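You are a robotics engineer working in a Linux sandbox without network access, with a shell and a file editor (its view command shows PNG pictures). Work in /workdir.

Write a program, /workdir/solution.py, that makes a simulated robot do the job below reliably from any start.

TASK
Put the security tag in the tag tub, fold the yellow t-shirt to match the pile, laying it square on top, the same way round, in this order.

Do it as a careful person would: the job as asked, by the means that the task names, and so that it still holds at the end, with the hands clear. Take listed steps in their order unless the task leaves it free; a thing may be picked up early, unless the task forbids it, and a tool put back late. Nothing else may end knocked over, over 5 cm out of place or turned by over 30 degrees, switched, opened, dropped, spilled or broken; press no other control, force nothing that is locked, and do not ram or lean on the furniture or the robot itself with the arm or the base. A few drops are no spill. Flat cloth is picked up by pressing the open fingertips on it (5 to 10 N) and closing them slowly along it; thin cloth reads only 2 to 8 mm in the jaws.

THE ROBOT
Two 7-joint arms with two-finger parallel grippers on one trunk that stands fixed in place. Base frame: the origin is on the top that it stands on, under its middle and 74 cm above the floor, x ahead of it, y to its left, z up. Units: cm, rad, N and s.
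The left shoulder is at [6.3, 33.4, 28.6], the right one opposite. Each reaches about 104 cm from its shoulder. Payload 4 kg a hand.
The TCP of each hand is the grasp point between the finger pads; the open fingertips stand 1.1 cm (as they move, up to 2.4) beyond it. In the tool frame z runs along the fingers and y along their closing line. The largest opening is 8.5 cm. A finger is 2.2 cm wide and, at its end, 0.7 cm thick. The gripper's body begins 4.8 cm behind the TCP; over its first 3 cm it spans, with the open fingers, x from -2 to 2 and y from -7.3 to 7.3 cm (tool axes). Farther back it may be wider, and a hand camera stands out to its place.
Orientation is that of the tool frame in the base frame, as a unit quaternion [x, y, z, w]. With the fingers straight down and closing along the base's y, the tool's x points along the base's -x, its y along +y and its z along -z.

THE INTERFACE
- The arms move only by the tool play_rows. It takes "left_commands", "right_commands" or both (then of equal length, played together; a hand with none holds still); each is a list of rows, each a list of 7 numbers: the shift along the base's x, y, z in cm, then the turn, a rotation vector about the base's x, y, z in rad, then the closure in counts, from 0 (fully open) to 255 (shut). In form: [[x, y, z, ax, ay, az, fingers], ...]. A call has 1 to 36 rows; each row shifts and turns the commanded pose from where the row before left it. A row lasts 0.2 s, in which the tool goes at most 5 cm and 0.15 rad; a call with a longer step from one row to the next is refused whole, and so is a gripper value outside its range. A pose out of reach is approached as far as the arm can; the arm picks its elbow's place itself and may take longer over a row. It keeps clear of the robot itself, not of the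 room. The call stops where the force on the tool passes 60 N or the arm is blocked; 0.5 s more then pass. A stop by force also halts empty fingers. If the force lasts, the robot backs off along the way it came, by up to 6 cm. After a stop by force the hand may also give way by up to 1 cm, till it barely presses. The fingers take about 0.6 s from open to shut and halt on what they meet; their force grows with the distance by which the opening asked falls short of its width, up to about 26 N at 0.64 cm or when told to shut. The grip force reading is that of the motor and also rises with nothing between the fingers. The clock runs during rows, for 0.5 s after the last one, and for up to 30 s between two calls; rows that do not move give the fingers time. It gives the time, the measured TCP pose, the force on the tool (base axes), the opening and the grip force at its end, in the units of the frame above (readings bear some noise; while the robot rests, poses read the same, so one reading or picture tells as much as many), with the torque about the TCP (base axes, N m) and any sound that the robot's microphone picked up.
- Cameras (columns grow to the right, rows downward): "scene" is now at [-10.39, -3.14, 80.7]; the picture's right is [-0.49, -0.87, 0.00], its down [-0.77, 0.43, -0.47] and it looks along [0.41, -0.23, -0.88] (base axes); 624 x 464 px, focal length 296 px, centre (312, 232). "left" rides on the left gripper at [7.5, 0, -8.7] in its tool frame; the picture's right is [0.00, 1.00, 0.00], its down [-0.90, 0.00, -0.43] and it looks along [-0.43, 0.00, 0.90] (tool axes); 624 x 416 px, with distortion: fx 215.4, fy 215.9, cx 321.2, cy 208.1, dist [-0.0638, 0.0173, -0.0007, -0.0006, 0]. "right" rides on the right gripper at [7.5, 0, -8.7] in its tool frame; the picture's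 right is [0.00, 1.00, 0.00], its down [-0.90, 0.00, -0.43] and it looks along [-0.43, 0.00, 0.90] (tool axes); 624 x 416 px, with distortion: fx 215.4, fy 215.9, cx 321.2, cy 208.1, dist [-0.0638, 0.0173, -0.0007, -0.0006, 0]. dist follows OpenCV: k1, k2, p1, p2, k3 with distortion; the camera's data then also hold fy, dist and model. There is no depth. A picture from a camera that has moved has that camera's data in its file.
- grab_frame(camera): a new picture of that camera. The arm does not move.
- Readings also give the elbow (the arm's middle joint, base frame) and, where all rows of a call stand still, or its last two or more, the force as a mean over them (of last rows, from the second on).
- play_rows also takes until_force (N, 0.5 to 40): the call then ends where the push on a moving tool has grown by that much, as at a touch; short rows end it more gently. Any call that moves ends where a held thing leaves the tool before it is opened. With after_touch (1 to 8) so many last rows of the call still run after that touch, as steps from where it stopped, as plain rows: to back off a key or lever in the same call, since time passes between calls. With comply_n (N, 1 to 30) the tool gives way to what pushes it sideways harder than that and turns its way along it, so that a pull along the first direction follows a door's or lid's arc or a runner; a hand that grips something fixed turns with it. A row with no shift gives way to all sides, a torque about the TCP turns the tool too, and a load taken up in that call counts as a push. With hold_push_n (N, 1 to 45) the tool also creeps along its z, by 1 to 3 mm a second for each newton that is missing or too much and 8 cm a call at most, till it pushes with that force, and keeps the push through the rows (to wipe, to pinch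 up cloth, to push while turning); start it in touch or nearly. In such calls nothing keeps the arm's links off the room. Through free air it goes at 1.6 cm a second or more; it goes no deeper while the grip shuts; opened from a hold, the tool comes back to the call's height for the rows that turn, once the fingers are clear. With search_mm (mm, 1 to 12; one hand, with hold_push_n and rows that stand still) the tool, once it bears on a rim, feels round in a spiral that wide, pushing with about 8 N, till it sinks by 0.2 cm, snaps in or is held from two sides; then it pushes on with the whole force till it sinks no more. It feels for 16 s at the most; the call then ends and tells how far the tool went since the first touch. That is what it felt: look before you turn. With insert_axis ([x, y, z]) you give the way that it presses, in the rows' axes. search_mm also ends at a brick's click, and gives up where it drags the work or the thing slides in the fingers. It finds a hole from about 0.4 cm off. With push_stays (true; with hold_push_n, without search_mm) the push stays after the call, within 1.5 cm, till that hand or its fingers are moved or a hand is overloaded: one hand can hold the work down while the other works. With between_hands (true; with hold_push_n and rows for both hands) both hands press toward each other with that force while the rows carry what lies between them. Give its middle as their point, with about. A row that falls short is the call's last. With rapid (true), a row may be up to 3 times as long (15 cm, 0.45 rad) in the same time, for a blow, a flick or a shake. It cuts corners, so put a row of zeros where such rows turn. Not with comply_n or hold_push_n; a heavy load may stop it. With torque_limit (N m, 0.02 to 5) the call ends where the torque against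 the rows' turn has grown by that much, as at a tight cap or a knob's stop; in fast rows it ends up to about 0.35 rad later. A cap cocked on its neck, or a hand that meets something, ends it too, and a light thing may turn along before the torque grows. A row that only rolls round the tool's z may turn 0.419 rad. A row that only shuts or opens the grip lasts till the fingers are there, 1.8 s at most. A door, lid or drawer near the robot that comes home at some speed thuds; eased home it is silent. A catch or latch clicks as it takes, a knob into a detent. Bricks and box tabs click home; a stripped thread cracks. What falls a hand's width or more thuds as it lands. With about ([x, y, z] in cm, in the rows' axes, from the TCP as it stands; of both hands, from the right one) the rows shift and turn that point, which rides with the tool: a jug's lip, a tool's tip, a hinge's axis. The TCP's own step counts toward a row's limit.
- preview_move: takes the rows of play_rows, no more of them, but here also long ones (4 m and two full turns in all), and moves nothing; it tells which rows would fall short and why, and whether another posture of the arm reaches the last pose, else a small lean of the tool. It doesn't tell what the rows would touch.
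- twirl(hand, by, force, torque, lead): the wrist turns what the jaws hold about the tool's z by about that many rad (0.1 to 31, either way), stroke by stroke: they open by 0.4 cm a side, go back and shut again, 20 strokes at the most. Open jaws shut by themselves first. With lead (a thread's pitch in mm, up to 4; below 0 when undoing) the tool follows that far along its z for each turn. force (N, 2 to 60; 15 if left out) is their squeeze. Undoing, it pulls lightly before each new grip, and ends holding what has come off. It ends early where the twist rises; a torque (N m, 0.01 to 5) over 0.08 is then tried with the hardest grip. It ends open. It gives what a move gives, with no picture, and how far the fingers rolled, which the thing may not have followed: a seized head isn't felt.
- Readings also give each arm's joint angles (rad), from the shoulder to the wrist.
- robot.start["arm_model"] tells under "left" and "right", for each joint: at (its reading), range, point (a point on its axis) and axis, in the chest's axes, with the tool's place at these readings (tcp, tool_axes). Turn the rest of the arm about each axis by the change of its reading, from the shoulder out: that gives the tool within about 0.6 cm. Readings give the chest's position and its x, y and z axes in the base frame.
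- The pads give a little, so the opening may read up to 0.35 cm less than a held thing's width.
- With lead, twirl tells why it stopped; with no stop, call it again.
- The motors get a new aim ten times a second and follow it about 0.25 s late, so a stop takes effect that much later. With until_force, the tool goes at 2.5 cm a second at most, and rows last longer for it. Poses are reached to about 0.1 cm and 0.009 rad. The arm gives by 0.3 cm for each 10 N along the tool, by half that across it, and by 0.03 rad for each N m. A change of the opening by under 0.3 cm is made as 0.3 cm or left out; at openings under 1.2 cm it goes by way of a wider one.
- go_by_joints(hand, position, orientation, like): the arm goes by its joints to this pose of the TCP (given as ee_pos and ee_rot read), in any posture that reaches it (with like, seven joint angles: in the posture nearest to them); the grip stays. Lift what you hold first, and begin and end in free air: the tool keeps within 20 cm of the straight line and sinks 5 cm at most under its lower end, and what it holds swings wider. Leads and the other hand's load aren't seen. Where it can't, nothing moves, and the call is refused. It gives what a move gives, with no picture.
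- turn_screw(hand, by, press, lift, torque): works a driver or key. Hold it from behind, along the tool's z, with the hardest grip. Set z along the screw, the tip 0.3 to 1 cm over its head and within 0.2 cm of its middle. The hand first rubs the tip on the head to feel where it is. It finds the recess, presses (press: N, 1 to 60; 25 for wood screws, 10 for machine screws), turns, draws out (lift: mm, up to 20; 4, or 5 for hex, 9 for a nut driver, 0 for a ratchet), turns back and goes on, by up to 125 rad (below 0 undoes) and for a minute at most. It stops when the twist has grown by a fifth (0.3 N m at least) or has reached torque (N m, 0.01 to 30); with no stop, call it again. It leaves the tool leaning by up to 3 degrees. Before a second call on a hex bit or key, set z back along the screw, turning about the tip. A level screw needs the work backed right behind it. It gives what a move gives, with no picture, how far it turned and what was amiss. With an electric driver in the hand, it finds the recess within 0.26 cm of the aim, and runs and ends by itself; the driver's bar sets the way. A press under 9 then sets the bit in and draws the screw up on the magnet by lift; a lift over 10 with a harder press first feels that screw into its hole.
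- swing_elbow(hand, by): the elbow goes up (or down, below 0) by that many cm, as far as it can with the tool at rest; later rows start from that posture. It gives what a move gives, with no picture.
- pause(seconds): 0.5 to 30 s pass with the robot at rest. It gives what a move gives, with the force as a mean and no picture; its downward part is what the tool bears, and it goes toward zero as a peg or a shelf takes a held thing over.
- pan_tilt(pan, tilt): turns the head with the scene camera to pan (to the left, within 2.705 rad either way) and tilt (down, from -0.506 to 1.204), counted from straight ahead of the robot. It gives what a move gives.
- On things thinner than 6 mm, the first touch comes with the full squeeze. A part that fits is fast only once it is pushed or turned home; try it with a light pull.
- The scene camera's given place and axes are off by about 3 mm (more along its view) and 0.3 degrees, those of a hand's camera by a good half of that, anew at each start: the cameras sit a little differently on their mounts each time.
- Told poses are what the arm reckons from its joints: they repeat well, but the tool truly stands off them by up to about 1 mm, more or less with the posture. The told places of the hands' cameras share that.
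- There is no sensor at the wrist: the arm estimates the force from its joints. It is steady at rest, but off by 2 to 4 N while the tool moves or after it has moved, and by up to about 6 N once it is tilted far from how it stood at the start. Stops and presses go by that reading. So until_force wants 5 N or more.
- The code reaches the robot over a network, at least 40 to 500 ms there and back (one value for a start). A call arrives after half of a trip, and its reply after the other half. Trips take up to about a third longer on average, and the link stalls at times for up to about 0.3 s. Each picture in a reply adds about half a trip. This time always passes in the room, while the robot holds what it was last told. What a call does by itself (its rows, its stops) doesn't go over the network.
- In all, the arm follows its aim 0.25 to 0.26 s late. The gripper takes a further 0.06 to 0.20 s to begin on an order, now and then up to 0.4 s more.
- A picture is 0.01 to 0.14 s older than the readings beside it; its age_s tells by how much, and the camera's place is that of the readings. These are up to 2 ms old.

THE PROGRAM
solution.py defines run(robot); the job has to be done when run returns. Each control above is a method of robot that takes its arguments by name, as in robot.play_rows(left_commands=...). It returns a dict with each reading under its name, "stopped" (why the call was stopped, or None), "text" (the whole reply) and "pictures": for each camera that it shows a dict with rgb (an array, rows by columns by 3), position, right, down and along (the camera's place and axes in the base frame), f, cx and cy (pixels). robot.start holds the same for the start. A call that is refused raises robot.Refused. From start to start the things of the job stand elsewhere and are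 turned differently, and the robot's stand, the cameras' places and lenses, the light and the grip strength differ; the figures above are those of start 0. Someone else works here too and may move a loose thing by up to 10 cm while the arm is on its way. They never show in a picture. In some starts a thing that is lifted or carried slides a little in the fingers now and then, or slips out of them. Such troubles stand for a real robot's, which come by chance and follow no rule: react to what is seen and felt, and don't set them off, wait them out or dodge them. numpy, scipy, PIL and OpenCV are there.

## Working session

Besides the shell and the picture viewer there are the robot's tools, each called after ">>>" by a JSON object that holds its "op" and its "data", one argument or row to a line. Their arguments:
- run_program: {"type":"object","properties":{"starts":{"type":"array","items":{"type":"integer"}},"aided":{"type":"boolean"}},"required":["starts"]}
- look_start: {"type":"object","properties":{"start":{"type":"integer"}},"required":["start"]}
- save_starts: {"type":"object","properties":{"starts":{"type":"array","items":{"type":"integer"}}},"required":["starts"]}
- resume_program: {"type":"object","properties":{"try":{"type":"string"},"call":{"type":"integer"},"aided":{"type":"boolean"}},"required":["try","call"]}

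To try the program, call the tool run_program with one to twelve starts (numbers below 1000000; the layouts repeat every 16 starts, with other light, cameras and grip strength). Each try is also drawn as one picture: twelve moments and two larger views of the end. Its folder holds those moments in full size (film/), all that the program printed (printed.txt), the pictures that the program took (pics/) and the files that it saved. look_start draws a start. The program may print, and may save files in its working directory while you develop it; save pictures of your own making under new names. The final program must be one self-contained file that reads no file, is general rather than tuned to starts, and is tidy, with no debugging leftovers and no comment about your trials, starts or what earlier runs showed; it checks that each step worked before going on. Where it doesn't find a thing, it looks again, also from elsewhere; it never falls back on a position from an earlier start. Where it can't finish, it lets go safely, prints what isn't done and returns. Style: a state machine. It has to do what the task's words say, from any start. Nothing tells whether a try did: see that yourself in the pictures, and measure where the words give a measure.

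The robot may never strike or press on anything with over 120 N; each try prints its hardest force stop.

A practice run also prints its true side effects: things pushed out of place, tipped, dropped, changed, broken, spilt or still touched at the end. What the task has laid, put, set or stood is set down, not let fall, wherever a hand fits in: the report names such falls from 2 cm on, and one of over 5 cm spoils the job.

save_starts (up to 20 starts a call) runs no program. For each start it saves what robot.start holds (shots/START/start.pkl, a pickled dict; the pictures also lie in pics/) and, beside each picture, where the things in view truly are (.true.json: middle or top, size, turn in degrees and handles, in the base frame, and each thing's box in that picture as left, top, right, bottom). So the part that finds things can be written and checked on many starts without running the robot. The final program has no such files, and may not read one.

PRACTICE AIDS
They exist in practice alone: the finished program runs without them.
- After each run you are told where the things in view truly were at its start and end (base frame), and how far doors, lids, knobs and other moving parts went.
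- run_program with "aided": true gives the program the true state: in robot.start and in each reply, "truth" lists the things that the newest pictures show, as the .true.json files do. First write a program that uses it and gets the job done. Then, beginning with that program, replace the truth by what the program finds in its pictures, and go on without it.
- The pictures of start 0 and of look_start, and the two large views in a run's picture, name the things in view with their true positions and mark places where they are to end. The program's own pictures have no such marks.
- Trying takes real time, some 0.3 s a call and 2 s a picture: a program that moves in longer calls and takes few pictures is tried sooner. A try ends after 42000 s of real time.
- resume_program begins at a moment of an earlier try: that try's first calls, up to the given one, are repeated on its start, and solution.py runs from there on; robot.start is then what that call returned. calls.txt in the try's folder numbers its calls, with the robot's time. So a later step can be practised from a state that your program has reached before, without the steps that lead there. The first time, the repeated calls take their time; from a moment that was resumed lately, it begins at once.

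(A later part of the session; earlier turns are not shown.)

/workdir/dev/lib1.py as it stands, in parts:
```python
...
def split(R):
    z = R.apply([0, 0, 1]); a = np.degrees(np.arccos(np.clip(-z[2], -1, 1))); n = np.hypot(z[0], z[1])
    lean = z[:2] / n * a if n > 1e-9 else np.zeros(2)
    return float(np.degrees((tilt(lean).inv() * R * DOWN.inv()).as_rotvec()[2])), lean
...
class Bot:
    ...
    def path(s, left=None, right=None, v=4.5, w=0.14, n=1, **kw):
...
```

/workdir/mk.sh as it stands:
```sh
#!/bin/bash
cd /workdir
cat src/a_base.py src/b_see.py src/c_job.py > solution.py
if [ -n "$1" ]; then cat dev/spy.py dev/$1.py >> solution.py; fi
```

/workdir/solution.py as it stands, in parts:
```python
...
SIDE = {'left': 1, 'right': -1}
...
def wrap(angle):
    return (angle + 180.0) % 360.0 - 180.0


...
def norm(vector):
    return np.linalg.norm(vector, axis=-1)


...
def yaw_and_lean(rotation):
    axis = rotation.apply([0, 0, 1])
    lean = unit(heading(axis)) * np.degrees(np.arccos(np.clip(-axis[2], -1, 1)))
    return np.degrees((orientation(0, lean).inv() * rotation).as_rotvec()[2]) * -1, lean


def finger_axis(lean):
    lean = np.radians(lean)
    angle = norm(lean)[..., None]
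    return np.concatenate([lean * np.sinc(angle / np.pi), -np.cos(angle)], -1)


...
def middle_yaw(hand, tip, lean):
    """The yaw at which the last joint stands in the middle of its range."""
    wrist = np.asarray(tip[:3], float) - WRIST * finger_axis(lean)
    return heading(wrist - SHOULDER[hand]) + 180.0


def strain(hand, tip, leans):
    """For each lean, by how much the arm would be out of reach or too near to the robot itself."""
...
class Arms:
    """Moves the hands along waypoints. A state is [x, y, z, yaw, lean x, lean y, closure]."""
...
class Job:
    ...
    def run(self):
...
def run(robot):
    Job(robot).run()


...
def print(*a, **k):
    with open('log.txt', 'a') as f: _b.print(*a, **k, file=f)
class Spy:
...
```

```bash
cd /workdir && cat dev/spy.py dev/d1.py; cat dev/mock.py
```

```text
# ======================= development only =======================
import time as _time, builtins as _b
def print(*a, **k):
    with open('log.txt', 'a') as f: _b.print(*a, **k, file=f)
class Spy:
    def __init__(s, robot):
        s.r = robot; s.start = robot.start; s.Refused = robot.Refused; s.n = 0; s.seen = {}; s.truth = {}; s.job = None; s.state = ''
        s.show(robot.start)
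    def show(s, rep):
        boxes = []
        for th in rep.get('truth') or []:
            if 'own_corners' in th:
                txt = f"hem {th['own_corners'][:2]} slv {th['own_corners'][2:]} neck {th['neck']} top {th['top_z']} open {th['lies_open']}"; key = 'shirt'; s.truth['shirt'] = th
            elif 'folded' in th['name']: boxes.append(th); continue
            elif 'centre' in th and 'tag' in th['name']: txt = f"{th['centre']} {th['yaw']} tilt {th.get('tilt')}"; key = th['name']
            else: continue
            if s.seen.get(key) != txt: print('     ', key, txt)
            s.seen[key] = txt
        if boxes:
            boxes.sort(key=lambda t: -t['centre'][2]); txt = ' '.join(f"{t['centre'][:2]}{t['yaw']+90:.0f}" for t in boxes); s.truth['pile'] = boxes
            if s.seen.get('pile') != txt: print('      pile', txt)
            s.seen['pile'] = txt
    def __getattr__(s, name):
        f = getattr(s.r, name)
        def call(**kw):
            t = _time.time(); s.n += 1
            try: rep = f(**kw)
            except s.Refused as e:
                print(f'#{s.n} REFUSED {name} {e}'); raise
            txt = []
            for h in HANDS:
                rows = kw.get(h+'_commands')
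                if rows or kw.get('hand') == h:
                    yaw, lean = yaw_and_lean(Rotation.from_quat(rep[h+'_ee_rot'])); p = np.array(rep[h+'_ee_pos'])+TIP*finger_axis(lean)
                    err = ''
                    if rows:
                        e = norm(np.array(s.last[h+'_ee_pos'])+np.array(rows)[:, :3].sum(0)-rep[h+'_ee_pos']); err = f' n{len(rows)}'+(f' ERR{e:.1f}' if e > 0.7 else '')
                    txt.append(f"{h[0]} {np.round(p,1).tolist()} {yaw%360:.0f} {np.round(lean).astype(int).tolist()} F{norm(rep[h+'_force']):.0f} w{rep[h+'_grip_width']} q{np.round(rep[h+'_joint angles'],1).tolist()}{err}".replace(', ', ','))
            print(f"#{s.n} t={rep.get('t')} real={_time.time()-t:.0f}", name if name != 'play_rows' else '', kw.get('camera', ''), *txt)
            if rep.get('stopped') or 'ERR' in ''.join(txt) or name == 'go_by_joints': print('      TEXT', str(rep.get('stopped')), str(rep.get('text'))[:300].replace('\n', ' | '))
            s.last = {**s.last, **rep}; s.show(rep)
            if name == 'grab_frame':
                import pickle
                p = rep['pictures'][kw['camera']]; tag = f"p{s.n:03d}_{s.state}"
                pickle.dump({**p, 'truth': rep.get('truth'), 'shift': np.mean(s.job.scene_shifts, 0) if s.job.scene_shifts and kw['camera'] == 'scene' else np.zeros(2), 'pile': s.job.pile and (s.job.pile.centre.copy(), s.job.pile.yaw), 'tips': {h: s.job.arms.tip(h) for h in HANDS}}, open(tag+'.pkl', 'wb'))
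            return rep
        return call
STATES = [n for n, f in vars(Job).items() if callable(f) and f.__code__.co_argcount == 1 and n not in ('run', 'report', 'trailing', 'holding', 'park', 'look_at_pile')]
def spied(robot, cls, **params):
    spy = Spy(robot); spy.last = dict(robot.start); job = cls(spy); spy.job = job
    for k, v in params.items(): setattr(job, k, v)
    print('PARAMS', params)
    for n in STATES:
        def wrapped(f=getattr(job, n), n=n):
            spy.state = n; print('==', n); return f()
        setattr(job, n, wrapped)
    try: job.run()
    except Exception:
        import traceback; print('CRASH', traceback.format_exc())
    return job
class Dry(Job):
    fake = False
    def holding(s, *hands): return True if s.fake else Job.holding(s, *hands)
    def take_other_sleeve(s):
        h = s.first; st = s.arms.tip(h); A = s.ahead[0] > 0
        print('lane', s.lane_y, s.collar_x, 'edge', s.edge, 'shifts', s.scene_shifts, 'turn', s.turn)
        s.arms.go(h, To(st+(max(18-st[0], 0)/2+2, 0, 22)), To((30, s.lane_y-13*SIDE[h], 49.5), yaw=s.arms.yaw(h)+s.turn, lean=(0,0)), To(), least=[5,7,5])
        s.scene(); yaw = s.arms.yaw(h)
        if A: s.arms.go(h, To((62, 25, 45)), To(opening=4), To(), least=[1,3,3])
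        else: s.arms.go(h, To((40, -60, 50)), To((48, -88, 40)), To(z=15), To(opening=4), To(z=35), least=[1,1,1,3,1])
        s.arms.go(h, To((34, 55*SIDE[h], 30), yaw=180)); s.arms.unwind(h)
        s.fake = True; s.turn = 0
        s.arms.go(h, To((*st[:2], 20), yaw=yaw, opening=0))
        s.step = 'trail'
        return Job.take_other_sleeve(s)
    def shirt(s, view):
        if not s.fake: return Job.shirt(s, view)
        st = s.robot.state; sd = SIDE[s.first]
        if st == 'take_other_sleeve': P = [(26, s.lane_y-sd*17), (34, s.lane_y-sd*17), (34, s.lane_y+sd*10), (26, s.lane_y+sd*10)]
        else:
            half = {'take_hem': [(15.5, 1), (15.5, 22)], 'fold_sides': [(5.5, 0), (14, 8), (19, 8.5), (19, 17), (15.5, 17), (15.5, 26)], 'take_shoulders': [(5.5, 0), (8.7, 2), (8.7, 26)]}[st]
            P = [s.lane_spot(*q) for q in half]+[s.lane_spot(-q[0], q[1]) for q in half[::-1]]
        m = np.zeros(CELLS.shape[:2], np.uint8); cv2.fillPoly(m, [np.round((np.array(P)-CELLS[0,0])/CELL).astype(np.int32)[:, ::-1]], 1)
        return m > 0
def run(robot): spied(robot, Dry)
import sys, pickle, json, glob, numpy as np, os
from scipy.spatial.transform import Rotation as Rot
sys.path.insert(0,'/workdir')
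import solution as S
class Mock:
    class Refused(Exception): pass
    def __init__(s, k, truths):
        s.start = pickle.load(open(f'/workdir/shots/{k}/start.pkl','rb'))
        T = []
        for f in glob.glob(f'/workdir/shots/{k}/pics/*scene.true.json'): T += json.load(open(f))['things']
        s.start['truth'] = T; s.st = dict(s.start); s.truths = truths; s.t = 0; s.np = 0
    def rep(s): return {**s.st, 't': round(s.t,1), 'stopped': None}
    def play_rows(s, left_commands=None, right_commands=None, **kw):
        n = len(left_commands or right_commands); assert 1 <= n <= 36
        worst = 99
        for i in range(n):
            for h, rows in (('left', left_commands), ('right', right_commands)):
                if not rows: continue
                r = rows[i]; assert np.linalg.norm(r[:3]) <= 5.0001 and np.linalg.norm(r[3:6]) <= .15, r
                s.st[h+'_ee_pos'] = list(np.array(s.st[h+'_ee_pos'])+r[:3])
                s.st[h+'_ee_rot'] = (Rot.from_rotvec(r[3:6])*Rot.from_quat(s.st[h+'_ee_rot'])).as_quat()
                s.st[h+'_grip_width'] = 0.3 if r[6] > 220 else 5
            def balls(h):
                R = Rot.from_quat(s.st[h+'_ee_rot']); p = np.array(s.st[h+'_ee_pos'])
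                B = np.array([[0,0,0,2.5],[0,3.5,-6,3],[0,-3.5,-6,3],[0,0,-11,4.5],[7.5,0,-9,2.5],[-6,0,-10,2],[0,0,-18,4.7],[5.5,0,-18,3.5],[0,0,-25,4.7],[0,0,-31,5.5]])
                return p+R.apply(B[:,:3]), B[:,3]
            (a, ra), (c, rc) = balls('left'), balls('right')
            worst = min(worst, (np.linalg.norm(a[:,None]-c[None],axis=2)-ra[:,None]-rc[None]).min())
        if worst < 1.5: S.print('   CLEARANCE', round(worst,1))
        for h in ('left','right'):
            s.st[h+'_ee_pos'] = np.round(s.st[h+'_ee_pos'],3).tolist()
            yaw, lean = S.split(Rot.from_quat(s.st[h+'_ee_rot'])); d = S.wrap(yaw-S.neutral(h, np.array(s.st[h+'_ee_pos'])+2.4*S.axis_of(lean), lean))
            if abs(d) > 145: S.print('   YAW', h, round(d))
            if np.hypot(*lean) > 45: S.print('   LEAN', h, np.round(lean))
            q = list(s.st[h+'_joint angles']); q[6] = np.radians(-d if h == 'left' else d); s.st[h+'_joint angles'] = q
        s.t += n*.2+.5
        return s.rep()
    def grab_frame(s, camera):
        s.np += 1
        tr = s.truths(s.np)
        if tr: s.st['truth'] = [{'name':'yellow t-shirt','own_corners':tr[:4],'neck':tr[4],'top_z':0,'lies_open':0}]
        p = dict(s.start['pictures']['scene']); p.update(position=[30,0,100], right=[0,-1,0], down=[-1,0,0], along=[0,0,-1], f=300); im = p['rgb']*0+np.array([80,100,130],np.uint8)
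        import cv2
        cv2.fillPoly(im, [np.round(S.project(p, np.c_[s.poly, np.zeros(len(s.poly))])).astype(np.int32)], (200,170,20)); p['rgb'] = im
        return {**s.rep(), 'pictures': {camera: p}}
    def pan_tilt(s, **k): return s.rep()
    def pause(s, seconds): s.t += seconds; return s.rep()

if __name__ == '__main__':
    os.makedirs('/tmp/mock', exist_ok=True); os.chdir('/tmp/mock')
    for k in map(int, sys.argv[1:]):
        A = k % 16 == 12; yc = 12 if A else -7; sg = 1 if A else -1
        X = (lambda x: x+5) if A else (lambda x: 56.5-x)
        def tr(n):
            if n <= 2: return [[30,yc-5,0],[30,yc+10,0],[29,yc+13,22],[29-sg*7,yc-sg*12,0],[30,yc,3]]
            return [[X(32),yc-15.5,0],[X(32),yc+15.5,0],[16,yc+13,2],[16,yc-14,0],[16,yc,3]]
        open('log.txt','w').close()
        m = Mock(k, tr)
        half = [(37.5,6),(33,16),(30,21),(25,18),(24,15.5),(14 if A else 2,15.5)]
        X0 = X
        if not A: X = (lambda x: 61.5-x) if k != 142 else (lambda x: 52-x)
        m.poly = [(X(x),yc+y) for x,y in half]+[(X(x),yc-y) for x,y in half[::-1]]
        X = X0; S.run(m)
        L = open('log.txt').read().split('\n')
        print('=====', k, L[0] if 'variant' in L[0] else L[1], 't', round(m.t))
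        for i, l in enumerate(L):
            if l.startswith('   CL') or l.startswith('   YAW') or l.startswith('   LEAN'): print(l, '|', next((x for x in L[i:] if x.startswith('#')), '').replace(' F[0.0, 0.0, 0.0]','')[:170])
```

```bash
cd /workdir && cat > dev/mock.py <<'EOF'
import sys, pickle, json, glob, numpy as np, os
from scipy.spatial.transform import Rotation as Rot
sys.path.insert(0,'/workdir')
import solution as S
class Mock:
    class Refused(Exception): pass
    def __init__(s, k):
        s.start = pickle.load(open(f'/workdir/shots/{k}/start.pkl','rb'))
        s.st = dict(s.start); s.t = 0; s.wound = {h: S.Arms(s).yaw(h) for h in S.HANDS}
    def rep(s): return {**s.st, 't': round(s.t,1), 'stopped': None, 'text': ''}
    def play_rows(s, left_commands=None, right_commands=None, **kw):
        n = len(left_commands or right_commands); assert 1 <= n <= 36
        worst = 99; notes = set()
        for i in range(n):
            for h, rows in (('left', left_commands), ('right', right_commands)):
                if not rows: continue
                assert len(rows) == n
                r = rows[i]; assert np.linalg.norm(r[:3]) <= 5.0001 and np.linalg.norm(r[3:6]) <= .15, r
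                s.st[h+'_ee_pos'] = list(np.array(s.st[h+'_ee_pos'])+r[:3])
                s.st[h+'_ee_rot'] = (Rot.from_rotvec(r[3:6])*Rot.from_quat(s.st[h+'_ee_rot'])).as_quat()
                s.st[h+'_grip_width'] = (2.0 if 'tag' in getattr(s, 'spy').state else 0.3) if r[6] > 230 else 5
                yaw, lean = S.yaw_and_lean(Rot.from_quat(s.st[h+'_ee_rot'])); tip = np.array(s.st[h+'_ee_pos'])+2.4*S.finger_axis(lean)
                s.wound[h] += S.wrap(yaw-s.wound[h]); d = s.wound[h]-S.middle_yaw(h, tip, lean)
                q = list(s.st[h+'_joint angles']); q[6] = -S.SIDE[h]*np.radians(d); s.st[h+'_joint angles'] = q
                if abs(d) > 128: notes.add(f'YAW {h} {round(d/10)*10}')
                if np.hypot(*lean) > 50: notes.add(f'LEAN {h} {round(np.hypot(*lean)/10)*10}')
                st = S.strain(h, tip, lean[None])[0]
                if st > 1.5: notes.add(f'STRAIN {h} {round(st/2)*2}')
            def balls(h):
                R = Rot.from_quat(s.st[h+'_ee_rot']); p = np.array(s.st[h+'_ee_pos'])
                B = np.array([[0,0,0,2.5],[0,3.5,-6,3],[0,-3.5,-6,3],[0,0,-11,4.5],[7.5,0,-9,2.5],[-6,0,-10,2],[0,0,-18,4.7],[5.5,0,-18,3.5],[0,0,-25,4.7],[0,0,-31,5.5]])
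                return p+R.apply(B[:,:3]), B[:,3]
            (a, ra), (c, rc) = balls('left'), balls('right')
            worst = min(worst, (np.linalg.norm(a[:,None]-c[None],axis=2)-ra[:,None]-rc[None]).min())
        if worst < 1.5: notes.add(f'CLEARANCE {worst:.1f}')
        if notes: S.print('   NOTE', s.spy.state, *sorted(notes))
        for h in ('left','right'): s.st[h+'_ee_pos'] = np.round(s.st[h+'_ee_pos'],3).tolist()
        s.t += n*.2+.5
        return s.rep()
    def go_by_joints(s, **k): return s.rep()
    def grab_frame(s, camera):
        return {**s.rep(), 'pictures': {camera: s.start['pictures']['scene']}}
    def pan_tilt(s, **k): return s.rep()
    def pause(s, seconds): s.t += seconds; return s.rep()

if __name__ == '__main__':
    os.makedirs('/tmp/mock', exist_ok=True); os.chdir('/tmp/mock')
    S.tub_holds_tag = lambda v: True
    init = S.Spy.__init__
    def hook(self, robot): init(self, robot); robot.spy = self
    S.Spy.__init__ = hook
    for k in map(int, sys.argv[1:]):
        open('log.txt','w').close()
        m = Mock(k); S.run(m)
        L = open('log.txt').read().split('\n'); os.system(f'cp log.txt log{k}.txt')
        print('=====', k, 't', round(m.t), ' '.join(l[3:] for l in L if l.startswith('== ')))
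        crash = False
        for i, l in enumerate(L):
            crash |= l.startswith('CRASH')
            if crash: print(l)
            elif l.startswith('   NOTE'): print(l, '|', next((x for x in L[i:] if x.startswith('#')), '')[:150])
EOF
./mk.sh d1; time python dev/mock.py 0 1 2 3 12
```

```text
===== 0 t 156 survey take_tag place_tag check_tag plan_lane take_sleeve take_other_sleeve spread take_hem lay_flat fold_sides fetch_pile take_shoulders hang lay_on_pile inspect return_pile finish
   NOTE survey YAW left -130 YAW left -140 YAW right -130 YAW right -140 YAW right -150 | #1 t=5.1 real=0   l [34.0,55.0,30.0] 180 [0,0] F0 w5 q[0.6,0.6,-0.2,0.9,0.1,1.7,0.7] n23 r [34.0,-55.0,30.0] 180 [0,0] F0 w5 q[-0.1,0.1,0.6,1.6,-0.1,1
   NOTE take_shoulders YAW left 130 | #68 t=127.8 real=0   l [39.1,-3.3,1.0] 270 [0,-18] F0 w5 q[0.6,0.6,-0.2,0.9,0.1,1.7,-2.2] n4 r [39.1,-13.3,1.1] 270 [0,26] F0 w5 q[-0.1,0.1,0.6,1.6,-0
   NOTE take_shoulders YAW left 130 | #69 t=130.1 real=0   l [39.1,-3.2,0.4] 270 [0,-18] F0 w0.3 q[0.6,0.6,-0.2,0.9,0.1,1.7,-2.2] n9 r [39.1,-13.6,0.6] 270 [0,26] F0 w0.3 q[-0.1,0.1,0.6,1.
   NOTE hang YAW left 130 | #70 t=134.0 real=0   l [31.1,-3.1,47.0] 270 [0,-28] F0 w0.3 q[0.6,0.6,-0.2,0.9,0.1,1.7,-2.3] n17 r [31.1,-13.7,47.0] 270 [0,36] F0 w0.3 q[-0.1,0.1,0.6
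===== 1 t 273 survey take_tag place_tag check_tag plan_lane survey take_tag place_tag check_tag plan_lane survey take_tag place_tag check_tag plan_lane survey take_tag place_tag check_tag plan_lane survey take_tag place_tag check_tag plan_lane
   NOTE survey YAW left -130 YAW left -140 YAW left -150 YAW right 130 YAW right 140 YAW right 150 YAW right 160 YAW right 170 | #1 t=5.1 real=0   l [34.0,55.0,30.0] 180 [0,0] F0 w5 q[0.2,0.4,-0.5,1.4,0.2,1.3,0.7] n23 r [34.0,-55.0,30.0] 180 [0,0] F0 w5 q[2.0,-0.6,1.2,1.7,0.5,1.
===== 2 t 276 survey take_tag place_tag check_tag plan_lane survey take_tag place_tag check_tag plan_lane survey take_tag place_tag check_tag plan_lane survey take_tag place_tag check_tag plan_lane survey take_tag place_tag check_tag plan_lane
   NOTE survey YAW left 130 YAW left 140 YAW left 150 YAW left 160 YAW right 130 | #1 t=5.1 real=0   l [34.0,55.0,30.0] 180 [0,0] F0 w5 q[0.5,0.2,1.1,1.7,-0.2,1.3,0.7] n23 r [34.0,-55.0,30.0] 180 [0,0] F0 w5 q[0.8,0.4,-0.0,1.3,0.0,1.
===== 3 t 280 survey take_tag place_tag check_tag plan_lane survey take_tag place_tag check_tag plan_lane survey take_tag place_tag check_tag plan_lane survey take_tag place_tag check_tag plan_lane survey take_tag place_tag check_tag plan_lane
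   NOTE survey YAW left -130 YAW left -140 YAW left -150 YAW left -160 YAW left -170 YAW left -180 YAW right 130 YAW right 140 YAW right 150 | #1 t=5.1 real=0   l [34.0,55.0,30.0] 180 [0,0] F0 w5 q[-0.9,0.5,-1.4,1.6,0.5,1.4,0.7] n23 r [34.0,-55.0,30.0] 180 [0,0] F0 w5 q[0.4,0.5,-0.4,1.4,0.2,1
===== 12 t 274 survey take_tag place_tag check_tag plan_lane survey take_tag place_tag check_tag plan_lane survey take_tag place_tag check_tag plan_lane survey take_tag place_tag check_tag plan_lane survey take_tag place_tag check_tag plan_lane
   NOTE survey YAW left -130 YAW left -140 YAW left -150 YAW right -140 YAW right -150 YAW right -160 | #1 t=5.1 real=0   l [34.0,55.0,30.0] 180 [0,0] F0 w5 q[0.4,0.4,-0.3,1.2,0.1,1.6,0.7] n23 r [34.0,-55.0,30.0] 180 [0,0] F0 w5 q[0.5,0.4,1.2,1.5,-0.4,1.
real	0m44.245s
user	0m43.043s
sys	0m2.308s
```

>>> {"op": "run_program", "data": {
  "starts": [0,1,2,3,4,5,6,7,8,9,10,11],
  "aided": true
}}

```text
start 0: the program ran to its end; ended at 216 s after 73 calls; force stops 0; side effects: kid tee on the floor; picture: runs/014_start0/film.png
truly, at the start (base frame, cm): security tag middle [39.6, -46.8, 1.1], turned 13.0 degrees; tag tub top [27.6, -39.1, 0.4], turned 2.0 degrees; yellow t-shirt middle [16.6, -12.3, 2.8], its own corners (two of the hem, then the upper outer ends) [[12.3, -5.8, 0.2], [20.6, -10.8, 0.1], [9.4, -17.2, 0.1], [11.8, -13.2, 3.6]], the middle of its top edge [12.6, -14.2, 2.9], 22% lying open; tag tub middle [27.6, -39.1, 2.5], turned 2.0 degrees
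truly, at the end (base frame, cm): security tag middle [27.0, -39.0, 1.5], turned 1.0 degrees; tag tub top [27.6, -39.1, 0.4], turned 2.0 degrees; yellow t-shirt middle [71.5, 32.7, -71.9], its own corners (two of the hem, then the upper outer ends) [[60.6, 44.5, -73.6], [61.2, 28.6, -73.7], [71.1, 38.6, -72.3], [69.9, 23.4, -73.9]], the middle of its top edge [83.1, 37.8, -73.8], 26% lying open; tag tub middle [27.6, -39.1, 2.5], turned 2.0 degrees; folded yellow t-shirt middle [26.8, 25.7, 5.2], turned 84.0 degrees; folded yellow t-shirt middle [26.5, 26.8, 3.1], turned 85.0 degrees; folded yellow t-shirt middle [26.0, 26.5, 1.0], turned 82.0 degrees

start 1: the program ran to its end; ended at 186 s after 65 calls; force stops 0; side effects: kid tee on the floor; kid pile was pushed out of place; kid pile is still touched; picture: runs/014_start1/film.png
truly, at the start (base frame, cm): security tag middle [22.1, -16.5, 1.1], turned 68.0 degrees; tag tub top [22.4, -28.5, 0.4], turned 173.0 degrees; yellow t-shirt middle [19.4, 19.7, 2.8], its own corners (two of the hem, then the upper outer ends) [[16.0, 26.7, 0.2], [23.6, 20.7, 0.1], [11.6, 15.8, 0.1], [14.5, 19.4, 3.7]], the middle of its top edge [15.2, 18.3, 2.9], 22% lying open; tag tub middle [22.4, -28.5, 2.5], turned 173.0 degrees
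truly, at the end (base frame, cm): security tag middle [22.4, -28.5, 1.5], turned 83.0 degrees; tag tub top [22.4, -28.5, 0.4], turned 173.0 degrees; yellow t-shirt middle [69.5, 28.7, -71.9], its own corners (two of the hem, then the upper outer ends) [[53.8, 32.6, -72.8], [59.9, 23.3, -73.8], [70.8, 40.4, -72.2], [68.2, 15.4, -73.9]], the middle of its top edge [80.3, 30.2, -73.8], 29% lying open; folded yellow t-shirt middle [28.1, 48.2, 1.0], turned 75.0 degrees; folded yellow t-shirt middle [28.5, 48.9, 3.1], turned 76.0 degrees; folded yellow t-shirt middle [28.6, 47.7, 5.2], turned 75.0 degrees; tag tub middle [22.4, -28.5, 2.5], turned 173.0 degrees

start 2: the program ran to its end; ended at 60 s after 35 calls; force stops 0; side effects: security tag is still touched; picture: runs/014_start2/film.png
truly, at the start (base frame, cm): security tag middle [2.0, 23.0, 1.1], turned -79.0 degrees; tag tub top [19.3, 26.7, 0.4], turned 119.0 degrees; yellow t-shirt middle [26.5, -10.7, 2.8], its own corners (two of the hem, then the upper outer ends) [[30.4, -17.5, 0.2], [22.5, -12.1, 0.1], [34.0, -6.3, 0.1], [31.5, -10.1, 3.6]], the middle of its top edge [30.6, -9.1, 2.9], 22% lying open; tag tub middle [19.3, 26.7, 2.5], turned 119.0 degrees
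truly, at the end (base frame, cm): security tag middle [5.4, 22.0, 15.5], turned -56.0 degrees; tag tub top [19.3, 26.7, 0.4], turned 119.0 degrees; yellow t-shirt middle [26.5, -10.7, 2.8], its own corners (two of the hem, then the upper outer ends) [[30.4, -17.5, 0.2], [22.5, -12.1, 0.1], [34.0, -6.3, 0.1], [31.5, -10.1, 3.6]], the middle of its top edge [30.6, -9.1, 2.9], 22% lying open; tag tub middle [19.3, 26.7, 2.5], turned 119.0 degrees

start 3: the program ran to its end; ended at 69 s after 33 calls; force stops 0; side effects: kid tee is still touched; picture: runs/014_start3/film.png
truly, at the start (base frame, cm): security tag middle [4.7, 13.1, 1.1], turned -14.0 degrees; tag tub top [17.8, 21.0, 0.4], turned 15.0 degrees; yellow t-shirt middle [17.9, -10.0, 2.8], its own corners (two of the hem, then the upper outer ends) [[22.6, -16.3, 0.2], [14.0, -11.8, 0.1], [24.8, -4.7, 0.1], [22.7, -8.8, 3.7]], the middle of its top edge [21.8, -7.9, 2.9], 22% lying open; tag tub middle [17.8, 21.0, 2.5], turned 15.0 degrees
truly, at the end (base frame, cm): security tag middle [17.5, 21.1, 1.5], turned -130.0 degrees; tag tub top [17.9, 21.2, 0.4], turned 15.0 degrees; yellow t-shirt middle [37.9, -56.4, 29.2], its own corners (two of the hem, then the upper outer ends) [[37.0, -62.8, 8.1], [39.0, -62.7, 25.1], [37.9, -57.7, 48.6], [38.9, -50.0, 8.2]], the middle of its top edge [33.9, -61.5, 28.5], 11% lying open

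start 4: the program ran to its end; ended at 21 s after 11 calls; force stops 0; side effects: none; picture: runs/014_start4/film.png
truly, at the start (base frame, cm): security tag middle [0.9, 10.7, 1.1], turned 146.0 degrees; tag tub top [19.9, 19.1, 0.4], turned -90.0 degrees; yellow t-shirt middle [18.9, -13.1, 2.8], its own corners (two of the hem, then the upper outer ends) [[24.8, -18.1, 0.2], [15.5, -15.8, 0.1], [24.4, -6.4, 0.1], [23.3, -10.9, 3.6]], the middle of its top edge [22.2, -10.2, 2.9], 22% lying open; tag tub middle [19.9, 19.1, 2.5], turned -90.0 degrees
truly, at the end (base frame, cm): security tag middle [0.9, 10.7, 1.1], turned 146.0 degrees; tag tub top [19.9, 19.1, 0.4], turned -90.0 degrees; yellow t-shirt middle [18.9, -13.1, 2.8], its own corners (two of the hem, then the upper outer ends) [[24.8, -18.1, 0.2], [15.5, -15.8, 0.1], [24.4, -6.4, 0.1], [23.3, -10.9, 3.6]], the middle of its top edge [22.2, -10.2, 2.9], 22% lying open; tag tub middle [19.9, 19.1, 2.5], turned -90.0 degrees; folded yellow t-shirt middle [11.6, -57.5, 5.2], turned -88.0 degrees; folded yellow t-shirt middle [12.2, -58.0, 3.1], turned -87.0 degrees; folded yellow t-shirt middle [12.6, -57.5, 1.0], turned -89.0 degrees

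start 5: the program ran to its end; ended at 171 s after 62 calls; force stops 0; side effects: kid tee on the floor; picture: runs/014_start5/film.png
truly, at the start (base frame, cm): security tag middle [26.2, -15.5, 1.1], turned 156.0 degrees; tag tub top [10.1, -19.1, 0.4], turned 90.0 degrees; yellow t-shirt middle [17.9, 14.1, 2.8], its own corners (two of the hem, then the upper outer ends) [[11.0, 17.6, 0.2], [20.6, 17.5, 0.1], [14.2, 6.3, 0.1], [14.2, 10.9, 3.7]], the middle of its top edge [15.4, 10.4, 2.9], 22% lying open; tag tub middle [10.1, -19.1, 2.5], turned 90.0 degrees
truly, at the end (base frame, cm): security tag middle [10.4, -18.9, 1.5], turned 45.0 degrees; tag tub top [10.1, -19.1, 0.4], turned 90.0 degrees; yellow t-shirt middle [74.2, 32.3, -72.1], its own corners (two of the hem, then the upper outer ends) [[63.9, 39.2, -73.8], [60.9, 32.8, -73.5], [72.6, 37.2, -72.2], [80.3, 32.9, -73.9]], the middle of its top edge [79.6, 38.9, -73.4], 25% lying open; folded yellow t-shirt middle [12.6, 51.4, 5.2], turned 80.0 degrees; folded yellow t-shirt middle [12.4, 52.8, 3.1], turned 81.0 degrees; folded yellow t-shirt middle [11.8, 52.3, 1.0], turned 79.0 degrees

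start 6: the program ran to its end; ended at 26 s after 14 calls; force stops 0; side effects: security tag is still touched; picture: runs/014_start6/film.png
truly, at the start (base frame, cm): security tag middle [26.7, -7.2, 1.1], turned -71.0 degrees; tag tub top [10.1, -19.1, 0.4], turned 90.0 degrees; yellow t-shirt middle [12.0, 15.5, 2.8], its own corners (two of the hem, then the upper outer ends) [[8.3, 22.3, 0.2], [16.1, 16.7, 0.1], [4.4, 11.2, 0.1], [7.0, 15.0, 3.7]], the middle of its top edge [7.8, 13.9, 2.9], 22% lying open; tag tub middle [10.1, -19.1, 2.5], turned 90.0 degrees; folded yellow t-shirt middle [17.3, 52.0, 5.2], turned 88.0 degrees
truly, at the end (base frame, cm): security tag middle [10.2, -18.8, 17.1], turned -124.0 degrees; tag tub top [10.1, -19.1, 0.4], turned 90.0 degrees; yellow t-shirt middle [12.0, 15.5, 2.8], its own corners (two of the hem, then the upper outer ends) [[8.3, 22.3, 0.2], [16.1, 16.7, 0.1], [4.4, 11.2, 0.1], [7.0, 15.0, 3.7]], the middle of its top edge [7.8, 13.9, 2.9], 22% lying open; tag tub middle [10.1, -19.1, 2.5], turned 90.0 degrees

start 7: the program ran to its end; ended at 56 s after 40 calls; force stops 0; side effects: none; picture: runs/014_start7/film.png
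truly, at the start (base frame, cm): security tag middle [30.9, -24.5, 1.1], turned 162.0 degrees; tag tub top [15.1, -19.1, 0.4], turned 90.0 degrees; yellow t-shirt middle [21.7, 7.5, 2.8], its own corners (two of the hem, then the upper outer ends) [[15.4, 12.0, 0.2], [24.9, 10.4, 0.1], [16.8, 0.3, 0.1], [17.5, 4.9, 3.7]], the middle of its top edge [18.7, 4.3, 2.9], 22% lying open
truly, at the end (base frame, cm): security tag middle [30.9, -24.5, 1.1], turned 162.0 degrees; tag tub top [15.1, -19.1, 0.4], turned 90.0 degrees; yellow t-shirt middle [21.7, 7.5, 2.8], its own corners (two of the hem, then the upper outer ends) [[15.4, 12.0, 0.2], [24.9, 10.4, 0.1], [16.8, 0.3, 0.1], [17.5, 4.9, 3.7]], the middle of its top edge [18.7, 4.3, 2.9], 22% lying open; folded yellow t-shirt middle [22.3, 63.5, 5.2], turned 103.0 degrees; folded yellow t-shirt middle [21.7, 63.7, 3.1], turned 104.0 degrees; folded yellow t-shirt middle [21.3, 62.8, 1.0], turned 102.0 degrees

start 8: the program ran to its end; ended at 36 s after 17 calls; force stops 0; side effects: none; picture: runs/014_start8/film.png
truly, at the start (base frame, cm): security tag middle [34.2, -12.5, 1.1], turned 76.0 degrees; tag tub top [10.1, -19.1, 0.4], turned 90.0 degrees; yellow t-shirt middle [16.7, 14.2, 2.8], its own corners (two of the hem, then the upper outer ends) [[10.8, 19.2, 0.2], [20.1, 16.7, 0.1], [11.1, 7.5, 0.1], [12.3, 11.9, 3.6]], the middle of its top edge [13.4, 11.2, 2.9], 22% lying open; tag tub middle [10.1, -19.1, 2.5], turned 90.0 degrees
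truly, at the end (base frame, cm): security tag middle [10.2, -19.3, 1.5], turned 45.0 degrees; tag tub top [10.1, -19.1, 0.4], turned 90.0 degrees; yellow t-shirt middle [16.7, 14.2, 2.8], its own corners (two of the hem, then the upper outer ends) [[10.8, 19.2, 0.2], [20.1, 16.7, 0.1], [11.1, 7.5, 0.1], [12.3, 11.9, 3.6]], the middle of its top edge [13.4, 11.2, 2.9], 22% lying open; tag tub middle [10.1, -19.1, 2.5], turned 90.0 degrees

start 9: the program ran to its end; ended at 14 s after 10 calls; force stops 0; side effects: none; picture: runs/014_start9/film.png
truly, at the start (base frame, cm): security tag middle [4.2, 21.3, 1.1], turned -131.0 degrees; tag tub top [19.9, 19.1, 0.4], turned -90.0 degrees; yellow t-shirt middle [13.7, -13.4, 2.8], its own corners (two of the hem, then the upper outer ends) [[18.9, -19.2, 0.2], [10.0, -15.5, 0.1], [20.1, -7.4, 0.1], [18.4, -11.7, 3.6]], the middle of its top edge [17.4, -10.9, 2.9], 22% lying open; tag tub middle [19.9, 19.1, 2.5], turned -90.0 degrees
truly, at the end (base frame, cm): security tag middle [4.2, 21.3, 1.1], turned -131.0 degrees; tag tub top [19.9, 19.1, 0.4], turned -90.0 degrees; yellow t-shirt middle [13.7, -13.4, 2.8], its own corners (two of the hem, then the upper outer ends) [[18.9, -19.2, 0.2], [10.0, -15.5, 0.1], [20.1, -7.4, 0.1], [18.4, -11.7, 3.6]], the middle of its top edge [17.4, -10.9, 2.9], 22% lying open; folded yellow t-shirt middle [24.3, -60.9, 5.2], turned -72.0 degrees; folded yellow t-shirt middle [24.9, -61.5, 3.1], turned -71.0 degrees; tag tub middle [19.9, 19.1, 2.5], turned -90.0 degrees; folded yellow t-shirt middle [25.2, -60.5, 1.0], turned -73.0 degrees

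start 10: the program ran to its end; ended at 201 s after 73 calls; force stops 0; side effects: kid tee on the floor; picture: runs/014_start10/film.png
truly, at the start (base frame, cm): security tag middle [36.3, -48.3, 1.1], turned -69.0 degrees; tag tub top [24.7, -52.8, 0.4], turned -5.0 degrees; yellow t-shirt middle [24.9, -24.7, 2.8], its own corners (two of the hem, then the upper outer ends) [[21.9, -17.5, 0.2], [29.1, -23.9, 0.1], [16.9, -28.2, 0.1], [19.9, -24.7, 3.7]], the middle of its top edge [20.6, -25.9, 2.9], 22% lying open; tag tub middle [24.7, -52.8, 2.5], turned -5.0 degrees; folded yellow t-shirt middle [25.7, 10.6, 5.2], turned 87.0 degrees; folded yellow t-shirt middle [25.3, 11.4, 3.1], turned 89.0 degrees; folded yellow t-shirt middle [24.8, 11.0, 1.0], turned 86.0 degrees
truly, at the end (base frame, cm): security tag middle [24.8, -53.0, 1.5], turned -49.0 degrees; tag tub top [24.7, -52.8, 0.4], turned -5.0 degrees; yellow t-shirt middle [71.6, 33.7, -71.4], its own corners (two of the hem, then the upper outer ends) [[57.5, 41.7, -73.8], [60.4, 30.3, -73.8], [74.2, 36.3, -71.3], [71.3, 27.6, -73.9]], the middle of its top edge [82.2, 37.3, -73.8], 23% lying open; tag tub middle [24.7, -52.8, 2.5], turned -5.0 degrees; scrap tray middle [17.1, 74.9, 2.0], turned 90.0 degrees

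start 11: the program ran to its end; ended at 14 s after 10 calls; force stops 0; side effects: none; picture: runs/014_start11/film.png
truly, at the start (base frame, cm): security tag middle [3.1, 19.9, 1.1], turned -150.0 degrees; tag tub top [19.9, 19.1, 0.4], turned -90.0 degrees; yellow t-shirt middle [21.3, -10.3, 2.8], its own corners (two of the hem, then the upper outer ends) [[27.8, -14.5, 0.2], [18.3, -13.3, 0.1], [26.0, -2.9, 0.1], [25.4, -7.5, 3.7]], the middle of its top edge [24.2, -6.9, 2.9], 22% lying open; tag tub middle [19.9, 19.1, 2.5], turned -90.0 degrees
truly, at the end (base frame, cm): security tag middle [3.1, 19.9, 1.1], turned -150.0 degrees; tag tub top [19.9, 19.1, 0.4], turned -90.0 degrees; yellow t-shirt middle [21.3, -10.3, 2.8], its own corners (two of the hem, then the upper outer ends) [[27.8, -14.5, 0.2], [18.3, -13.3, 0.1], [26.0, -2.9, 0.1], [25.4, -7.5, 3.7]], the middle of its top edge [24.2, -6.9, 2.9], 22% lying open; tag tub middle [19.9, 19.1, 2.5], turned -90.0 degrees; folded yellow t-shirt middle [8.2, -49.8, 5.2], turned -94.0 degrees; folded yellow t-shirt middle [8.5, -50.8, 3.1], turned -93.0 degrees; folded yellow t-shirt middle [9.1, -50.4, 1.0], turned -96.0 degrees
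```

```bash
cd /workdir && ls runs | tail -14
```

```text
012_start62
013_start14
014_start0
014_start1
014_start10
014_start11
014_start2
014_start3
014_start4
014_start5
014_start6
014_start7
014_start8
014_start9
```

```bash
cd /workdir && for s in 2 4 6 9 11; do echo "######## $s"; cut -c1-330 runs/014_start$s/log.txt | grep -v '^      \(shirt\|pile\)' | tail -32; done
```

```text
######## 2
      security tag [1.0, 22.1, 1.1] -47.0 tilt 0
== survey
#15 t=28.4 real=17   l [34.1,55.0,29.9] 180 [0,0] F1 w8.51 q[-0.1,0.1,0.7,1.7,-0.1,1.4,0.8] n21 r [33.9,-55.1,30.0] 180 [0,0] F2 w5.0 q[-0.3,0.1,0.4,1.7,-0.0,1.4,0.7] n21
#16 t=29.5 real=4 pan_tilt 
#17 t=None real=3 grab_frame scene
#18 t=30.7 real=3   l [34.1,55.0,29.9] 180 [0,0] F1 w8.51 q[-0.1,0.1,0.7,1.7,-0.1,1.4,0.8] n1
#19 t=None real=2 grab_frame left
#20 t=31.9 real=4   l [34.1,55.0,29.9] 180 [0,0] F1 w8.51 q[-0.1,0.1,0.7,1.7,-0.1,1.4,0.8] n2
#21 t=32.8 real=2   r [33.9,-55.1,30.0] 180 [0,0] F2 w5.0 q[-0.3,0.1,0.4,1.7,-0.0,1.4,0.7] n1
#22 t=None real=2 grab_frame right
#23 t=34.0 real=3   r [33.9,-55.1,30.0] 180 [0,0] F2 w5.0 q[-0.3,0.1,0.4,1.7,-0.0,1.4,0.7] n2
#24 t=36.4 real=8   l [32.1,15.0,29.9] 180 [0,0] F1 w8.51 q[0.5,0.0,-0.1,1.8,0.0,1.3,-0.6] n9
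#25 t=None real=3 grab_frame left
#26 t=40.0 real=10   l [34.2,54.9,29.9] 180 [0,0] F1 w8.51 q[-0.1,0.1,0.6,1.7,-0.1,1.3,0.8] n10
#27 t=42.6 real=7   r [31.9,-15.0,30.0] 180 [0,0] F1 w5.0 q[0.3,0.0,-0.3,1.8,0.0,1.3,-0.6] n9
#28 t=None real=3 grab_frame right
#29 t=46.2 real=10   r [33.9,-54.9,30.0] 180 [0,0] F1 w5.0 q[-0.3,0.1,0.4,1.7,-0.0,1.3,0.7] n10
== take_tag
#30 t=51.5 real=17   r [3.1,20.1,12.6] 315 [-22,22] F1 w5.0 q[0.9,0.6,-0.6,1.9,-0.2,0.4,1.2] n22
#31 t=None real=3 grab_frame right
#32 t=54.2 real=8   r [0.7,22.4,1.0] 313 [-22,24] F1 w5.0 q[1.0,0.9,-0.6,1.9,-0.2,0.1,1.2] n5
#33 t=56.3 real=8   r [0.7,22.5,0.8] 313 [-22,24] F2 w2.2 q[1.0,0.9,-0.6,1.9,-0.2,0.1,1.2] n5
      security tag [1.0, 22.2, 1.1] -47.0 tilt 0
#34 t=58.5 real=9   r [1.8,21.3,14.9] 313 [-22,24] F1 w2.2 q[1.0,0.6,-0.6,1.9,-0.3,0.4,1.1] n4
      security tag [2.1, 21.0, 15.1] -47.0 tilt 0
== place_tag
#35 t=59.7 real=7   r [5.1,22.3,15.3] 302 [-18,20] F2 w2.2 q[1.1,0.6,-0.4,1.7,-0.2,0.6,0.9] n9 ERR14.5
      TEXT None t: 59.7 | left_ee_pos: [34.17, 54.87, 32.33] | left_ee_rot: [1.0, 0.001, -0.001, 0.001] | left_force: [0.6, -0.5, -0.2] | left_ft_torque: [0.14, 0.21, 0.03] | left_grip_width: 8.51 | left_finger_force: 0.1 | left_joint angles: [-0.138, 0.124, 0.604, 1.693, -0.072, 1.351, 0.752] | left_elbow: [11.39, 34.39, 70.28]
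      security tag [5.4, 22.0, 15.5] -56.0 tilt 8
place_tag: a hand stopped 15.0 cm short
Not done: the tag is not in the tub.
Not done: the shirt does not lie neatly folded on the pile.
######## 4
      security tag [0.9, 10.7, 1.1] 146.0 tilt 0
      tag tub [19.9, 19.1, 2.5] -90.0 tilt 0
PARAMS {}
== survey
#1 t=5.2 real=15   l [34.0,55.0,29.9] 180 [0,0] F2 w8.5 q[1.4,-0.3,1.8,1.7,0.3,1.4,0.4] n23 r [33.9,-55.1,30.0] 180 [0,0] F1 w8.5 q[-0.7,0.1,-0.0,1.7,-0.0,1.3,0.7] n23
#2 t=11.7 real=20 go_by_joints  l [34.0,55.0,30.0] 180 [0,0] F1 w8.5 q[-0.8,0.1,-0.2,1.7,0.0,1.3,0.7]
      TEXT None t: 11.7 | left_ee_pos: [33.99, 55.03, 32.39] | left_ee_rot: [1.0, -0.001, 0.001, 0.002] | left_force: [-0.7, 0.0, 0.7] | left_ft_torque: [0.0, -0.17, 0.02] | left_grip_width: 8.5 | left_finger_force: 0.1 | left_joint angles: [-0.815, 0.126, -0.161, 1.672, 0.017, 1.347, 0.653] | left_elbow: [9.11, 37.09, 70.3] | r
#3 t=12.9 real=4 pan_tilt 
#4 t=None real=2 grab_frame scene
#5 t=14.2 real=3   l [34.0,55.0,30.0] 180 [0,0] F1 w8.5 q[-0.8,0.1,-0.2,1.7,0.0,1.3,0.6] n1
#6 t=None real=2 grab_frame left
#7 t=15.5 real=3   l [34.0,55.0,30.0] 180 [0,0] F1 w8.5 q[-0.8,0.1,-0.2,1.7,0.0,1.3,0.6] n2
#8 t=16.3 real=2   r [33.9,-55.1,30.0] 180 [0,0] F1 w8.5 q[-0.7,0.1,-0.0,1.7,-0.0,1.3,0.7] n1
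#9 t=None real=2 grab_frame right
#10 t=17.6 real=3   r [33.9,-55.1,30.0] 180 [0,0] F1 w8.5 q[-0.7,0.1,-0.0,1.7,-0.0,1.3,0.7] n2
== take_tag
#11 t=20.9 real=11   l [18.7,36.4,26.6] 89 [11,-2] F2 w8.5 q[-0.6,-0.6,-0.0,2.3,-0.2,1.3,2.3] n29 ERR35.2
      TEXT None t: 20.9 | left_ee_pos: [18.3, 36.48, 28.92] | left_ee_rot: [-0.695, 0.712, -0.079, 0.051] | left_force: [-1.0, 1.3, 0.4] | left_ft_torque: [-0.19, -0.08, 0.07] | left_grip_width: 8.5 | left_finger_force: 0.1 | left_joint angles: [-0.644, -0.576, -0.002, 2.293, -0.15, 1.306, 2.269] | left_elbow: [-12.61, 19.7, 63.
take_tag: a hand stopped 34.9 cm short
Not done: the tag is not in the tub.
Not done: the shirt does not lie neatly folded on the pile.
######## 6
      security tag [26.7, -7.2, 1.1] -71.0 tilt 0
      tag tub [10.1, -19.1, 2.5] 90.0 tilt 0
PARAMS {}
== survey
#1 t=5.3 real=15   l [34.0,55.1,30.2] 180 [0,0] F1 w8.51 q[-0.5,0.1,0.2,1.7,-0.0,1.4,0.7] n23 r [34.1,-54.9,30.0] 180 [0,0] F2 w8.51 q[-0.8,0.1,-0.1,1.7,0.0,1.3,0.6] n23
#2 t=6.6 real=5 pan_tilt 
#3 t=None real=2 grab_frame scene
#4 t=8.0 real=4   l [34.0,55.1,30.1] 180 [0,0] F1 w8.51 q[-0.5,0.1,0.2,1.7,-0.0,1.4,0.7] n1
#5 t=None real=2 grab_frame left
#6 t=9.6 real=4   l [34.0,55.1,30.1] 180 [0,0] F1 w8.51 q[-0.5,0.1,0.2,1.7,-0.0,1.4,0.7] n2
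== take_tag
#7 t=13.9 real=13   l [27.0,-6.9,13.6] 108 [0,0] F1 w4.93 q[0.7,0.6,-0.6,1.7,0.4,1.0,-0.2] n16
#8 t=None real=3 grab_frame left
#9 t=16.2 real=6   l [26.8,-7.2,0.4] 110 [0,0] F2 w4.93 q[0.8,0.8,-0.4,1.8,0.5,0.7,-0.3] n5
#10 t=18.6 real=9   l [26.8,-7.2,0.4] 110 [0,0] F2 w2.21 q[0.8,0.8,-0.4,1.8,0.5,0.7,-0.3] n5
      security tag [26.8, -7.2, 1.1] -70.0 tilt 0
#11 t=20.9 real=10   l [26.8,-7.2,15.1] 110 [0,0] F1 w2.21 q[0.7,0.6,-0.6,1.7,0.3,1.0,-0.2] n4
      security tag [26.8, -7.2, 15.7] -70.0 tilt 0
== place_tag
#12 t=24.0 real=15   l [10.2,-18.8,17.2] 45 [-6,-4] F1 w2.21 q[0.9,0.7,-0.9,1.5,0.5,1.1,0.5] n8
      security tag [10.2, -18.8, 17.8] -135.0 tilt 7
#13 t=None real=3 grab_frame left
#14 t=25.5 real=6   l [10.2,-18.9,16.4] 56 [-6,-4] F1 w2.21 q[0.9,0.7,-0.9,1.5,0.5,1.1,0.3] n18 ERR12.2
      TEXT None t: 25.5 | left_ee_pos: [10.44, -18.72, 18.78] | left_ee_rot: [-0.467, 0.882, -0.002, -0.064] | left_force: [0.6, 0.6, 0.9] | left_ft_torque: [0.01, 0.12, 0.18] | left_grip_width: 2.21 | left_finger_force: 31.3 | left_joint angles: [0.932, 0.728, -0.859, 1.468, 0.471, 1.115, 0.337] | left_elbow: [23.09, 11.29, 60.
      security tag [10.2, -18.8, 17.0] -124.0 tilt 7
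place_tag: a hand stopped 12.4 cm short
Not done: the tag is not in the tub.
Not done: the shirt does not lie neatly folded on the pile.
######## 9
      security tag [4.2, 21.3, 1.1] -131.0 tilt 0
      tag tub [19.9, 19.1, 2.5] -90.0 tilt 0
PARAMS {}
== survey
#1 t=5.2 real=15   l [34.1,54.9,30.0] 180 [0,0] F4 w8.53 q[-1.3,0.2,-0.8,1.7,0.1,1.4,0.5] n23 r [34.1,-55.0,30.1] 180 [0,0] F2 w8.53 q[-0.3,0.1,0.4,1.7,-0.1,1.4,0.7] n23
#2 t=6.5 real=4 pan_tilt 
#3 t=None real=2 grab_frame scene
#4 t=7.6 real=3   l [34.1,55.0,30.0] 180 [0,0] F4 w8.53 q[-1.3,0.2,-0.8,1.7,0.1,1.4,0.5] n1
#5 t=None real=3 grab_frame left
#6 t=8.9 real=3   l [34.1,55.0,30.0] 180 [0,0] F4 w8.53 q[-1.3,0.2,-0.8,1.7,0.1,1.4,0.5] n2
#7 t=9.7 real=3   r [34.1,-55.0,30.1] 180 [0,0] F3 w8.53 q[-0.3,0.1,0.4,1.7,-0.1,1.4,0.7] n1
#8 t=None real=2 grab_frame right
#9 t=10.9 real=3   r [34.1,-55.0,30.1] 180 [0,0] F3 w8.53 q[-0.3,0.1,0.4,1.7,-0.1,1.4,0.7] n2
== take_tag
#10 t=13.5 real=9   l [19.6,38.7,26.3] 120 [10,10] F3 w8.53 q[-1.0,-0.7,-0.3,2.3,-0.2,1.2,1.8] n20 ERR30.1
      TEXT None t: 13.5 | left_ee_pos: [19.23, 38.28, 28.65] | left_ee_rot: [0.859, -0.497, 0.032, -0.118] | left_force: [2.3, -1.5, 0.9] | left_ft_torque: [0.34, 0.38, -0.01] | left_grip_width: 8.53 | left_finger_force: 0.1 | left_joint angles: [-1.009, -0.672, -0.288, 2.307, -0.182, 1.241, 1.843] | left_elbow: [-8.51, 11.01, 6
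take_tag: a hand stopped 29.4 cm short
Not done: the tag is not in the tub.
Not done: the shirt does not lie neatly folded on the pile.
######## 11
      security tag [3.1, 19.9, 1.1] -150.0 tilt 0
      tag tub [19.9, 19.1, 2.5] -90.0 tilt 0
PARAMS {}
== survey
#1 t=5.2 real=16   l [34.0,55.1,30.0] 180 [0,0] F1 w8.53 q[-0.5,0.1,0.2,1.7,-0.0,1.3,0.7] n23 r [33.9,-55.1,29.9] 180 [0,0] F2 w8.53 q[-0.2,0.1,0.6,1.7,-0.1,1.3,0.8] n23
#2 t=6.4 real=4 pan_tilt 
#3 t=None real=2 grab_frame scene
#4 t=7.7 real=3   l [34.0,55.1,30.0] 180 [0,0] F2 w8.53 q[-0.5,0.1,0.2,1.7,-0.0,1.3,0.7] n1
#5 t=None real=3 grab_frame left
#6 t=8.9 real=4   l [34.0,55.1,30.0] 180 [0,0] F2 w8.53 q[-0.5,0.1,0.2,1.7,-0.0,1.3,0.7] n2
#7 t=9.7 real=2   r [34.0,-55.0,29.9] 180 [0,0] F1 w8.53 q[-0.2,0.1,0.6,1.7,-0.1,1.3,0.8] n1
#8 t=None real=2 grab_frame right
#9 t=11.0 real=4   r [34.0,-55.0,29.9] 180 [0,0] F1 w8.53 q[-0.2,0.1,0.6,1.7,-0.1,1.3,0.8] n2
== take_tag
#10 t=13.6 real=9   l [18.4,38.6,26.3] 110 [11,7] F2 w8.53 q[-0.2,-0.6,0.0,2.3,0.1,1.2,1.5] n22 ERR30.6
      TEXT None t: 13.6 | left_ee_pos: [17.91, 38.33, 28.65] | left_ee_rot: [0.815, -0.568, 0.045, -0.102] | left_force: [0.3, 1.8, 0.6] | left_ft_torque: [-0.31, 0.1, -0.11] | left_grip_width: 8.53 | left_finger_force: 0.1 | left_joint angles: [-0.239, -0.635, 0.019, 2.321, 0.079, 1.241, 1.456] | left_elbow: [-18.41, 27.61, 62.
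take_tag: a hand stopped 30.0 cm short
Not done: the tag is not in the tub.
Not done: the shirt does not lie neatly folded on the pile.
```

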